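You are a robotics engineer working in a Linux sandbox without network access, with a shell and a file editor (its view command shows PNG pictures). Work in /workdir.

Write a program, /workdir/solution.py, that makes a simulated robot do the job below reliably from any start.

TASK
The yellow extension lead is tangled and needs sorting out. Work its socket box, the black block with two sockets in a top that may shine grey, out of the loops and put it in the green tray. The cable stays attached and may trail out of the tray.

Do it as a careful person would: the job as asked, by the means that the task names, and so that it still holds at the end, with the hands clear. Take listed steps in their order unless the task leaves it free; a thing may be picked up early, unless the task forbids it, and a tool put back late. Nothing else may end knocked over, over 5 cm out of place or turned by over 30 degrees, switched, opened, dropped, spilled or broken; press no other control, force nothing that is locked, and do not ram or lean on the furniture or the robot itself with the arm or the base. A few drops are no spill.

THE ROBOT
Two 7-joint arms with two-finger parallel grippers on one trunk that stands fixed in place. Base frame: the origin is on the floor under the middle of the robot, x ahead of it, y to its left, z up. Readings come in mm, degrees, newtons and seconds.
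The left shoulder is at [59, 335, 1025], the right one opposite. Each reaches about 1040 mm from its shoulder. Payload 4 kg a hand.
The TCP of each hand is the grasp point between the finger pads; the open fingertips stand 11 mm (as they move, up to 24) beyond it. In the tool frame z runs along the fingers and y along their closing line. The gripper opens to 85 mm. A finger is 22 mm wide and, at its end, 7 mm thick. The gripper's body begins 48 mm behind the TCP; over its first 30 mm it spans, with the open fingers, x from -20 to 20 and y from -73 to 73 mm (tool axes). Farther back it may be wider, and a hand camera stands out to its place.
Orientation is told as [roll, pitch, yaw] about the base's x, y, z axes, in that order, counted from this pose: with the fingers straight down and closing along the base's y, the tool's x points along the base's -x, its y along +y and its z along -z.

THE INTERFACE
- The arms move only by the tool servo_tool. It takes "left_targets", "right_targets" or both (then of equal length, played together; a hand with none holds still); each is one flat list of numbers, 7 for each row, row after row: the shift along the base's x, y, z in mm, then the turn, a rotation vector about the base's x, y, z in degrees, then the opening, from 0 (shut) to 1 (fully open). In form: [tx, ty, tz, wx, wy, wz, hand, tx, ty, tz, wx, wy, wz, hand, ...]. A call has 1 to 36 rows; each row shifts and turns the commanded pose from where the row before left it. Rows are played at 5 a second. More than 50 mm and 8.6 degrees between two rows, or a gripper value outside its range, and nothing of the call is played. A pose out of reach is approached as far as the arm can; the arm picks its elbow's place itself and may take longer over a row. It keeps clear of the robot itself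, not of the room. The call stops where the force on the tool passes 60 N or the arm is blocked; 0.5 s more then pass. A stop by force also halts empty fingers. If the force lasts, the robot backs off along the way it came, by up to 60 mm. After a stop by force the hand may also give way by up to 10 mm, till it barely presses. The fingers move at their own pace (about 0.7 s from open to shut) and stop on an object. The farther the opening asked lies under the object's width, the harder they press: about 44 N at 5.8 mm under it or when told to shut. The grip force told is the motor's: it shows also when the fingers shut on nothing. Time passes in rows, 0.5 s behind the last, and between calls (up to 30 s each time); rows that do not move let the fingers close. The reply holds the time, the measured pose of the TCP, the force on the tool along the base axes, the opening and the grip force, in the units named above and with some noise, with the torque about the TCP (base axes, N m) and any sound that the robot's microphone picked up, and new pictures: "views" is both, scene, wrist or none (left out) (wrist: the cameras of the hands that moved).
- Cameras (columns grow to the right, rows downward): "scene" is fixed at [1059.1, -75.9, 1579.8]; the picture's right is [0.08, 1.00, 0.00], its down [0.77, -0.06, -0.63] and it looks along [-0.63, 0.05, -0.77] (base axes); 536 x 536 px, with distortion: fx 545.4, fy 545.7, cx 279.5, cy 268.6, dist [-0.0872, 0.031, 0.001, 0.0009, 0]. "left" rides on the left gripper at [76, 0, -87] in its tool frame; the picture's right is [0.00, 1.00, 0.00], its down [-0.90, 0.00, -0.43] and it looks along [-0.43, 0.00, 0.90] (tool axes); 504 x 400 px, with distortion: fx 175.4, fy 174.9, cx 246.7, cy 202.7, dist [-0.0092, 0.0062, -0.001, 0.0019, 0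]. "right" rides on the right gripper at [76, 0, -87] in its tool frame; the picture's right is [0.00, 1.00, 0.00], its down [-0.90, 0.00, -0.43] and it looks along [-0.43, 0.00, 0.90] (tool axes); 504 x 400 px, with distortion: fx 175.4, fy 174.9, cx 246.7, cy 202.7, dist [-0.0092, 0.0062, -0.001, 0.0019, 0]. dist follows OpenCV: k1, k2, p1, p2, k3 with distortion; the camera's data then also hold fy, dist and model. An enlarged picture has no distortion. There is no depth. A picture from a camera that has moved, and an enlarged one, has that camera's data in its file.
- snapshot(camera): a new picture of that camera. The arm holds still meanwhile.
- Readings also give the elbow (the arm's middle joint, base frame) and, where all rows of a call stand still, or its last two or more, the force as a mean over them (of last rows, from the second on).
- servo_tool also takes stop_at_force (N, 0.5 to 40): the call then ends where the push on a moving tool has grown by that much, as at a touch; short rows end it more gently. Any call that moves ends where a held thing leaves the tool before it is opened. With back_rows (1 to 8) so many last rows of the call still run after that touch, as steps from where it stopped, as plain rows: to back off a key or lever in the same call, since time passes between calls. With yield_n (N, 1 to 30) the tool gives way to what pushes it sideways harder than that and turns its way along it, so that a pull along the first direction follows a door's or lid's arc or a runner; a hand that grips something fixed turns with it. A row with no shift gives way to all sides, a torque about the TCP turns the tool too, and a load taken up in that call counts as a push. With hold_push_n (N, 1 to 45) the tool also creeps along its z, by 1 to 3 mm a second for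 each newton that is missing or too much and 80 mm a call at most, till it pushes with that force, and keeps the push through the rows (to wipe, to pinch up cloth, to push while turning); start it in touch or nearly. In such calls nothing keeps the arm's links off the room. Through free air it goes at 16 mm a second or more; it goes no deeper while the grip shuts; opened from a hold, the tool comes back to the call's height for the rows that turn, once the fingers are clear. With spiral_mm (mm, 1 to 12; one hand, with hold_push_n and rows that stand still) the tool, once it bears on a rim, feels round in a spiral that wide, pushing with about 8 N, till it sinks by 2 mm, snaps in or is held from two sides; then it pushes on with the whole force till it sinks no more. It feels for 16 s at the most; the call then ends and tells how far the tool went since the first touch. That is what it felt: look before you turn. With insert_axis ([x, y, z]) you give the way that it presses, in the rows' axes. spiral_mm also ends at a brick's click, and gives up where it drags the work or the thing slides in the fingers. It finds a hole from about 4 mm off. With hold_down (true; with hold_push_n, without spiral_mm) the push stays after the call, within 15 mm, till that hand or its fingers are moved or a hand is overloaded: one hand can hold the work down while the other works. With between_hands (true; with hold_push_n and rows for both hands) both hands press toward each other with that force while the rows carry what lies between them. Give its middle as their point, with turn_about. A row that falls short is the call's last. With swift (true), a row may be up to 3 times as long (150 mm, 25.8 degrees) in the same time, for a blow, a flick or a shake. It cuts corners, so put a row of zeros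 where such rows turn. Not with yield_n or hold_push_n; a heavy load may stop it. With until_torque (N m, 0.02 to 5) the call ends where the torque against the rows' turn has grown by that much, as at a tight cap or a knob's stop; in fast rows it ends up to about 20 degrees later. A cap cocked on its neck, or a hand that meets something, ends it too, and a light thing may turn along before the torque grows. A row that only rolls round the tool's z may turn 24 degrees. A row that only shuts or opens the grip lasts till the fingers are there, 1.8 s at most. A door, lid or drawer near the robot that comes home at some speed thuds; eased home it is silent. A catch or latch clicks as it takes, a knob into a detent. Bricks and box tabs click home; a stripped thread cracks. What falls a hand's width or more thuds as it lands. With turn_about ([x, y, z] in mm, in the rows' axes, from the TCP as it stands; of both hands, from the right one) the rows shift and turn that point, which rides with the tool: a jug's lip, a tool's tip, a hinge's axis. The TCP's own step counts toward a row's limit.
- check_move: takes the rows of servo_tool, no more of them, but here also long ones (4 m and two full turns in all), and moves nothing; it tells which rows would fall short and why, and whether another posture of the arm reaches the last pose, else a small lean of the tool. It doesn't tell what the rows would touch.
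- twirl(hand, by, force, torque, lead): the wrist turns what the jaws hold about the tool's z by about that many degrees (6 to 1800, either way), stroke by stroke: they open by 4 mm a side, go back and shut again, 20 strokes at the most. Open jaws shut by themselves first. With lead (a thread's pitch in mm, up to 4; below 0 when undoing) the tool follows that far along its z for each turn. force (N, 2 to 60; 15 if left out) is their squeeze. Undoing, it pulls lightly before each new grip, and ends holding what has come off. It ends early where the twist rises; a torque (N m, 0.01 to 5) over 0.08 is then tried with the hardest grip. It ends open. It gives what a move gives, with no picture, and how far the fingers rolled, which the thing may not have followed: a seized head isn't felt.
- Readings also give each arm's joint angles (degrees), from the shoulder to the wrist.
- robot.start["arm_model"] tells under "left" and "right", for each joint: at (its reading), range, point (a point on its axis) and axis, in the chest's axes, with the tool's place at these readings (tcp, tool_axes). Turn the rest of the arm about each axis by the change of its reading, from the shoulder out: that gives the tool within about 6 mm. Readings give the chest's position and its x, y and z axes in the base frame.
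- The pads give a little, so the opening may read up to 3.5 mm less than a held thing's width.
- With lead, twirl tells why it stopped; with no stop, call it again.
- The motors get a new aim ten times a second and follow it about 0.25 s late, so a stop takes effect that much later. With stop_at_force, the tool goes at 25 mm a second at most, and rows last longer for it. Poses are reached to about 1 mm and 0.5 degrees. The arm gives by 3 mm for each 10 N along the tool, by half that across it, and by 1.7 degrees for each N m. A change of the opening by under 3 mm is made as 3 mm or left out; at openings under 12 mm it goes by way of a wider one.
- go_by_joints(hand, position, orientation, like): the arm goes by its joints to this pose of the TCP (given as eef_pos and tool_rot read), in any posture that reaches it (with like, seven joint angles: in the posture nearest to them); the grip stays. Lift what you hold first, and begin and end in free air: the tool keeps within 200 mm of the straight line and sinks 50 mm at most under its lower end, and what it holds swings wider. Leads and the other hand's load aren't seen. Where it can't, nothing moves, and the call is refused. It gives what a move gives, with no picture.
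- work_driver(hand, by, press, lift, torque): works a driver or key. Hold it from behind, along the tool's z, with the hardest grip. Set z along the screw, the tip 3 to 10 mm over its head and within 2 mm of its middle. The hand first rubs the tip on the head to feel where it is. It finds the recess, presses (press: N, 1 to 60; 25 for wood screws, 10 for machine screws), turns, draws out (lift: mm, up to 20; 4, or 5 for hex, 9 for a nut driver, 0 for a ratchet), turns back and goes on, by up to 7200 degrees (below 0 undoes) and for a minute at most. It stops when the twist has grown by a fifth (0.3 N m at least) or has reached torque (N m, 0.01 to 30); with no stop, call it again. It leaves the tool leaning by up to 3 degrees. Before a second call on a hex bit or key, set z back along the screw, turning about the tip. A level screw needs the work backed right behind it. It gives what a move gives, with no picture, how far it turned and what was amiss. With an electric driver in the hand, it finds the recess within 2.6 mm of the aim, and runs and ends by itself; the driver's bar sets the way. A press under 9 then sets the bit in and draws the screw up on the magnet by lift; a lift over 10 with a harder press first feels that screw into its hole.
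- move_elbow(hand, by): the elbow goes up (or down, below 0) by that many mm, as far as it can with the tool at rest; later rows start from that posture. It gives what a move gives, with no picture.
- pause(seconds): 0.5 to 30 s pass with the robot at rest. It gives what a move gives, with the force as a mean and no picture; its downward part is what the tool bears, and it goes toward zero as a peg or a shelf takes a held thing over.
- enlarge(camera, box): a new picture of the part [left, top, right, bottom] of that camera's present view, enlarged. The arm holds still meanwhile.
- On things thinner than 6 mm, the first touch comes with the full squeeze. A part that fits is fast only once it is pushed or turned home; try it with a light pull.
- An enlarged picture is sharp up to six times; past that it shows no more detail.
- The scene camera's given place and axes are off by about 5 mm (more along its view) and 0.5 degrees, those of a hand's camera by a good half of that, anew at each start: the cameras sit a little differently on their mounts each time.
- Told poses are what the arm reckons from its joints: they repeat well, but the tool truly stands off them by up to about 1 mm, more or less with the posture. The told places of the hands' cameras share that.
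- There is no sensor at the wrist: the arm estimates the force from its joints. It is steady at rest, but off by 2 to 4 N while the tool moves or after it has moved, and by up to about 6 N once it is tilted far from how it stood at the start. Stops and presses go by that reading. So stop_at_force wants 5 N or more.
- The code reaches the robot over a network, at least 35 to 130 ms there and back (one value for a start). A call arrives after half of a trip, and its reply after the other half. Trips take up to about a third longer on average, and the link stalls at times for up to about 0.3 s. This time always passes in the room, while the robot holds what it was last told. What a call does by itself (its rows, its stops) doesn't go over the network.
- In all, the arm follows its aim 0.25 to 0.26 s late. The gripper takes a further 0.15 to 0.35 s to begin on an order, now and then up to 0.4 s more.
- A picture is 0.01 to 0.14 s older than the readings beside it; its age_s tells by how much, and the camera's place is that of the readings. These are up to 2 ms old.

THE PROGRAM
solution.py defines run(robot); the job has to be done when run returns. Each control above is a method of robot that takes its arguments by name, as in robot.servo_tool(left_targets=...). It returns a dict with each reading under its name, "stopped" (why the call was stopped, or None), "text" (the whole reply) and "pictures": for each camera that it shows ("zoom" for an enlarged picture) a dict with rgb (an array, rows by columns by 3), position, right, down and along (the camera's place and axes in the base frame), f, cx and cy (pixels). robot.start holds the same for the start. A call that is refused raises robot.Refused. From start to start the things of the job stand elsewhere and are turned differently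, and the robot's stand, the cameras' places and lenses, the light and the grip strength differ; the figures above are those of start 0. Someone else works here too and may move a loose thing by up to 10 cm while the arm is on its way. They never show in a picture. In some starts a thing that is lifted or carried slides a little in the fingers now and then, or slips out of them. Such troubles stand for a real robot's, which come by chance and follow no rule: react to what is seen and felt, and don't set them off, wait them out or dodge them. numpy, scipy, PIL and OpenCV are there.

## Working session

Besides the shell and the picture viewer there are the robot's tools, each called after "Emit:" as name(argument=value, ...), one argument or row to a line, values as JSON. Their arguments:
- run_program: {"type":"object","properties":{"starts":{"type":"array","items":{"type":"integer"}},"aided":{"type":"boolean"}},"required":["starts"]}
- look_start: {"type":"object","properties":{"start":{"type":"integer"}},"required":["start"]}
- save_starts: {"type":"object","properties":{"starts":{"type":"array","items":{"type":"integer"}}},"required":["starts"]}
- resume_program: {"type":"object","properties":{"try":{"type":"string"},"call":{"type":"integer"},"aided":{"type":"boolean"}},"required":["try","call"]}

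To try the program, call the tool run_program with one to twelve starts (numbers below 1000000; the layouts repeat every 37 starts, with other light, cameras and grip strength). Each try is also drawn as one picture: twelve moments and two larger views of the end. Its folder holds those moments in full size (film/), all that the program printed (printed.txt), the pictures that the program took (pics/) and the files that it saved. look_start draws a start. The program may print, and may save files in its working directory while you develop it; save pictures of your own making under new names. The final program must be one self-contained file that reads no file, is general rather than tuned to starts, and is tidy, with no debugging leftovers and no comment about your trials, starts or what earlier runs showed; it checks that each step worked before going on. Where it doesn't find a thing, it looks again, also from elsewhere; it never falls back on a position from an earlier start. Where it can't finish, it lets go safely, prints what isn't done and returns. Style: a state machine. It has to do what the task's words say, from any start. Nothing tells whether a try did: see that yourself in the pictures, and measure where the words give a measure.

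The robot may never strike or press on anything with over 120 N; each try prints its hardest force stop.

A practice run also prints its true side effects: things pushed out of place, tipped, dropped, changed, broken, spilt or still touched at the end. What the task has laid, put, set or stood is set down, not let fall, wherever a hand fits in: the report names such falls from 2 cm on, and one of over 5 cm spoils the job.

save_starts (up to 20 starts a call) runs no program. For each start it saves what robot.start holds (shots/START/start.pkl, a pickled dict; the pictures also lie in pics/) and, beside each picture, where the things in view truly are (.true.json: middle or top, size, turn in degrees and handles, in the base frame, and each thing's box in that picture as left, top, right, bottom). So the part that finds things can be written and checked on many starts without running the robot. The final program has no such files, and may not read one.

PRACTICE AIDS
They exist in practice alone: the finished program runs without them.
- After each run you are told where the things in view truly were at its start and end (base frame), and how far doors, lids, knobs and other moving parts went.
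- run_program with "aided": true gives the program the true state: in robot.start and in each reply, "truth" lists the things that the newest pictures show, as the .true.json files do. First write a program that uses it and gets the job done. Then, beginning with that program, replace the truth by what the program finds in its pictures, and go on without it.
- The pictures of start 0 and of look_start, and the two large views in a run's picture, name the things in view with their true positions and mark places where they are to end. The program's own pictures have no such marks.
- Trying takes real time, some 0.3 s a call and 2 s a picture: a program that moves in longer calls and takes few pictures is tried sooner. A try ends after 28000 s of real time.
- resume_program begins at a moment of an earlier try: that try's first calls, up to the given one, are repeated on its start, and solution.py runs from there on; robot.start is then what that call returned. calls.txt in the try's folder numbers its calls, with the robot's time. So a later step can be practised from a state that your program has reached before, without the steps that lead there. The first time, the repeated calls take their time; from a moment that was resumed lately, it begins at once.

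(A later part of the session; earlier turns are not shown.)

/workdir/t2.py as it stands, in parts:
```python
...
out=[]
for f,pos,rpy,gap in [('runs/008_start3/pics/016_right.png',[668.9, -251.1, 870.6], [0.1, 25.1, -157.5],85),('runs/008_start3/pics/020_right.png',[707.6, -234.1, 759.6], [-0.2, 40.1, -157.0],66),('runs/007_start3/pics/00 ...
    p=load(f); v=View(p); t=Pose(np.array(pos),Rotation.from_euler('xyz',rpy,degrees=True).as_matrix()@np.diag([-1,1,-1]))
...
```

```bash
cd /workdir && for d in runs/048_* runs/049_*; do echo -n "$d $(wc -l < $d/calls.txt) : "; ls $d/pics/*.png | xargs -n1 basename | sed 's/_right.png/R/;s/_left.png/L/;s/_scene.png/S/' | tr '\n' ' '; echo; done
python - <<'E'
import glob,os
from PIL import Image, ImageDraw
rows=[sorted(glob.glob('runs/049_start71234/pics/*.png'))[-8:], sorted(glob.glob('runs/049_start512009/pics/*.png'))[-12:]]
fs=rows[0]+rows[1]
m=Image.new('RGB',(4*440,350*((len(fs)+3)//4)))
for i,f in enumerate(fs):
    im=Image.open(f).convert('RGB').resize((440,350))
    ImageDraw.Draw(im).text((4,4),f[9:],fill=(255,255,0))
    m.paste(im,(440*(i%4),350*(i//4)))
m.save('pics/m3.png')
E
```

```text
runs/048_start20 29 : 000L 000R 000S 001L 003L 006R 008R 009R 020R 021R 022R 024R 030R 033R 037R 039R 040R 
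runs/048_start21 42 : 000L 000R 000S 001L 003L 006R 008R 009R 020R 021R 022R 024R 030R 033R 037R 038R 040R 043L 048L 051L 055L 057L 058L 
runs/048_start22 29 : 000L 000R 000S 001L 003L 006R 008R 009R 020R 021R 023R 024R 030R 033R 037R 039R 040R 
runs/048_start23 29 : 000L 000R 000S 001L 003L 006R 008R 009R 020R 021R 022R 024R 030R 033R 037R 039R 040R 
runs/048_start24 29 : 000L 000R 000S 001L 003L 006R 008R 009R 020R 021R 023R 024R 030R 033R 037R 039R 040R 
runs/048_start25 29 : 000L 000R 000S 001L 003L 006R 008R 009R 020R 021R 023R 024R 030R 033R 037R 039R 040R 
runs/048_start26 29 : 000L 000R 000S 001L 003L 006R 008R 009R 020R 021R 023R 024R 030R 033R 037R 039R 040R 
runs/048_start27 29 : 000L 000R 000S 001L 003L 006R 008R 009R 020R 021R 022R 024R 030R 033R 037R 039R 040R 
runs/048_start28 29 : 000L 000R 000S 001L 003L 006R 008R 009R 020R 021R 022R 024R 030R 033R 037R 039R 040R 
runs/048_start29 33 : 000L 000R 000S 001L 003L 006R 008R 009R 020R 021R 023R 024R 030R 033R 036R 039R 043R 045R 046R 
runs/048_start30 29 : 000L 000R 000S 001L 003L 006R 008R 009R 020R 022R 023R 024R 030R 033R 038R 039R 040R 
runs/048_start31 29 : 000L 000R 000S 001L 003L 006R 008R 009R 020R 021R 022R 024R 030R 033R 037R 039R 040R 
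runs/049_start240517 29 : 000L 000R 000S 001L 003L 006R 008R 009R 020R 021R 023R 024R 030R 033R 037R 039R 040R 
runs/049_start32 29 : 000L 000R 000S 001L 003L 006R 008R 009R 020R 021R 022R 024R 030R 033R 037R 039R 040R 
runs/049_start33 29 : 000L 000R 000S 001L 003L 006R 008R 009R 020R 021R 022R 024R 030R 033R 037R 039R 040R 
runs/049_start34 29 : 000L 000R 000S 001L 003L 006R 008R 009R 020R 021R 022R 024R 030R 033R 037R 039R 040R 
runs/049_start35 29 : 000L 000R 000S 001L 003L 006R 008R 009R 020R 021R 023R 024R 030R 033R 037R 039R 040R 
runs/049_start36 29 : 000L 000R 000S 001L 003L 006R 008R 009R 020R 021R 022R 024R 030R 033R 037R 039R 040R 
runs/049_start388888 29 : 000L 000R 000S 001L 003L 006R 008R 009R 020R 021R 023R 024R 030R 033R 037R 039R 040R 
runs/049_start5003 29 : 000L 000R 000S 001L 003L 006R 008R 009R 020R 022R 023R 024R 030R 033R 037R 039R 040R 
runs/049_start512009 42 : 000L 000R 000S 001L 003L 006R 008R 009R 020R 021R 022R 024R 030R 033R 037R 039R 040R 043L 048L 051L 055L 057L 058L 
runs/049_start71234 33 : 000L 000R 000S 001L 003L 006R 008R 009R 020R 021R 022R 024R 030R 033R 036R 039R 043R 044R 046R 
runs/049_start777001 29 : 000L 000R 000S 001L 003L 006R 008R 009R 020R 021R 022R 024R 030R 033R 037R 039R 040R 
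runs/049_start903456 29 : 000L 000R 000S 001L 003L 006R 008R 009R 020R 021R 023R 024R 030R 033R 037R 039R 040R 
```

View /workdir/pics/m3.png

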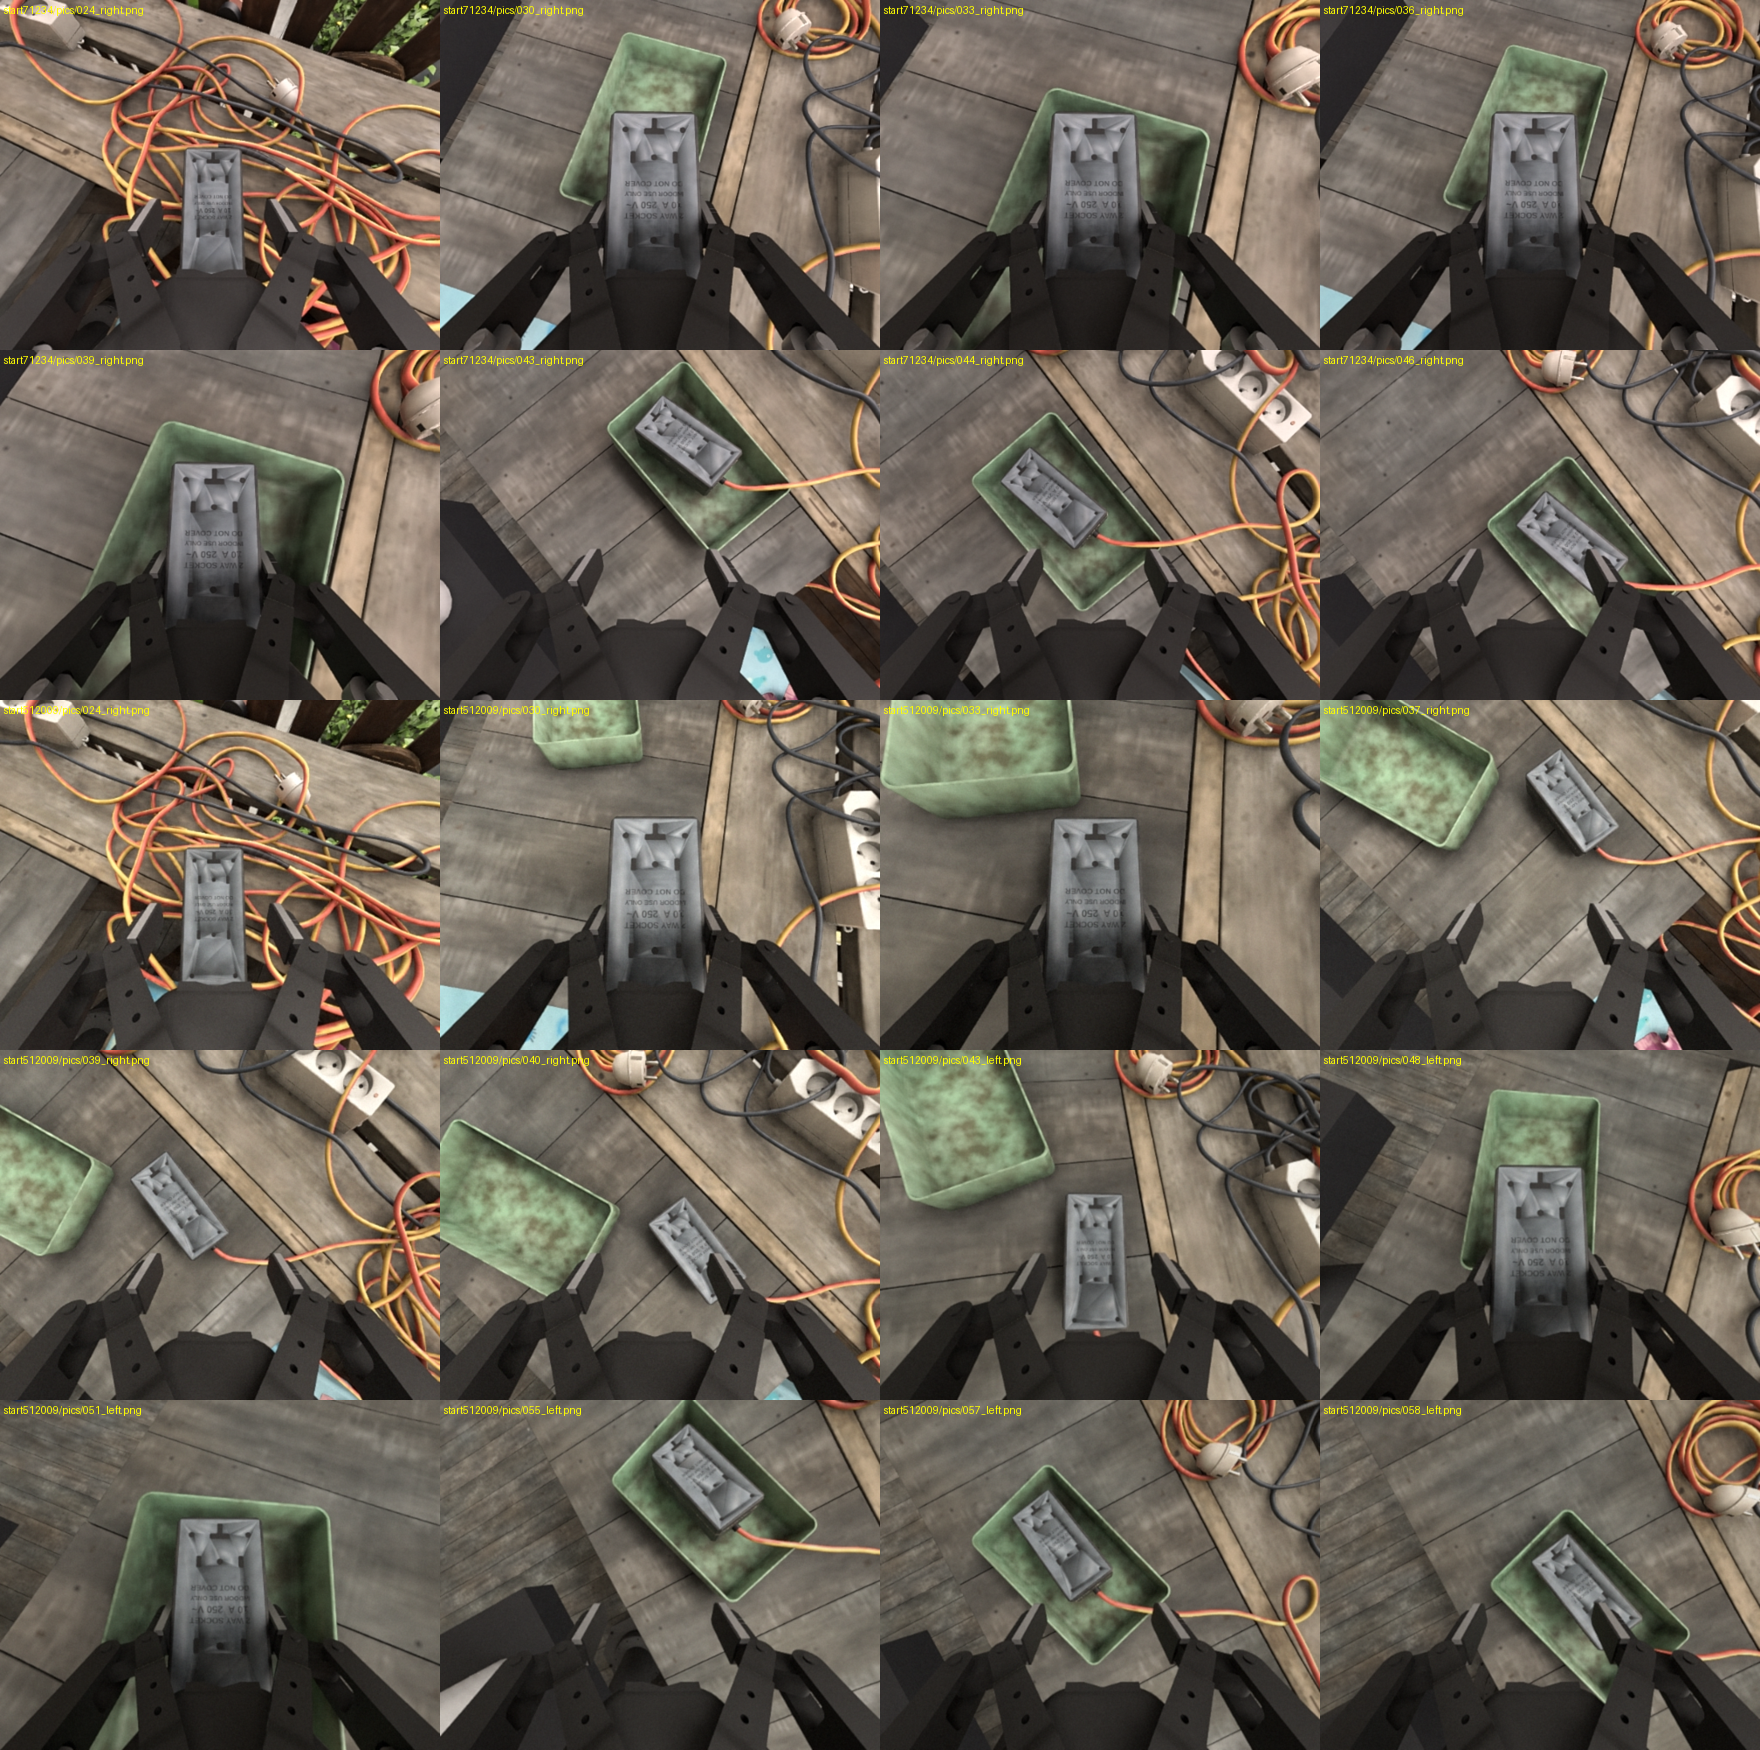

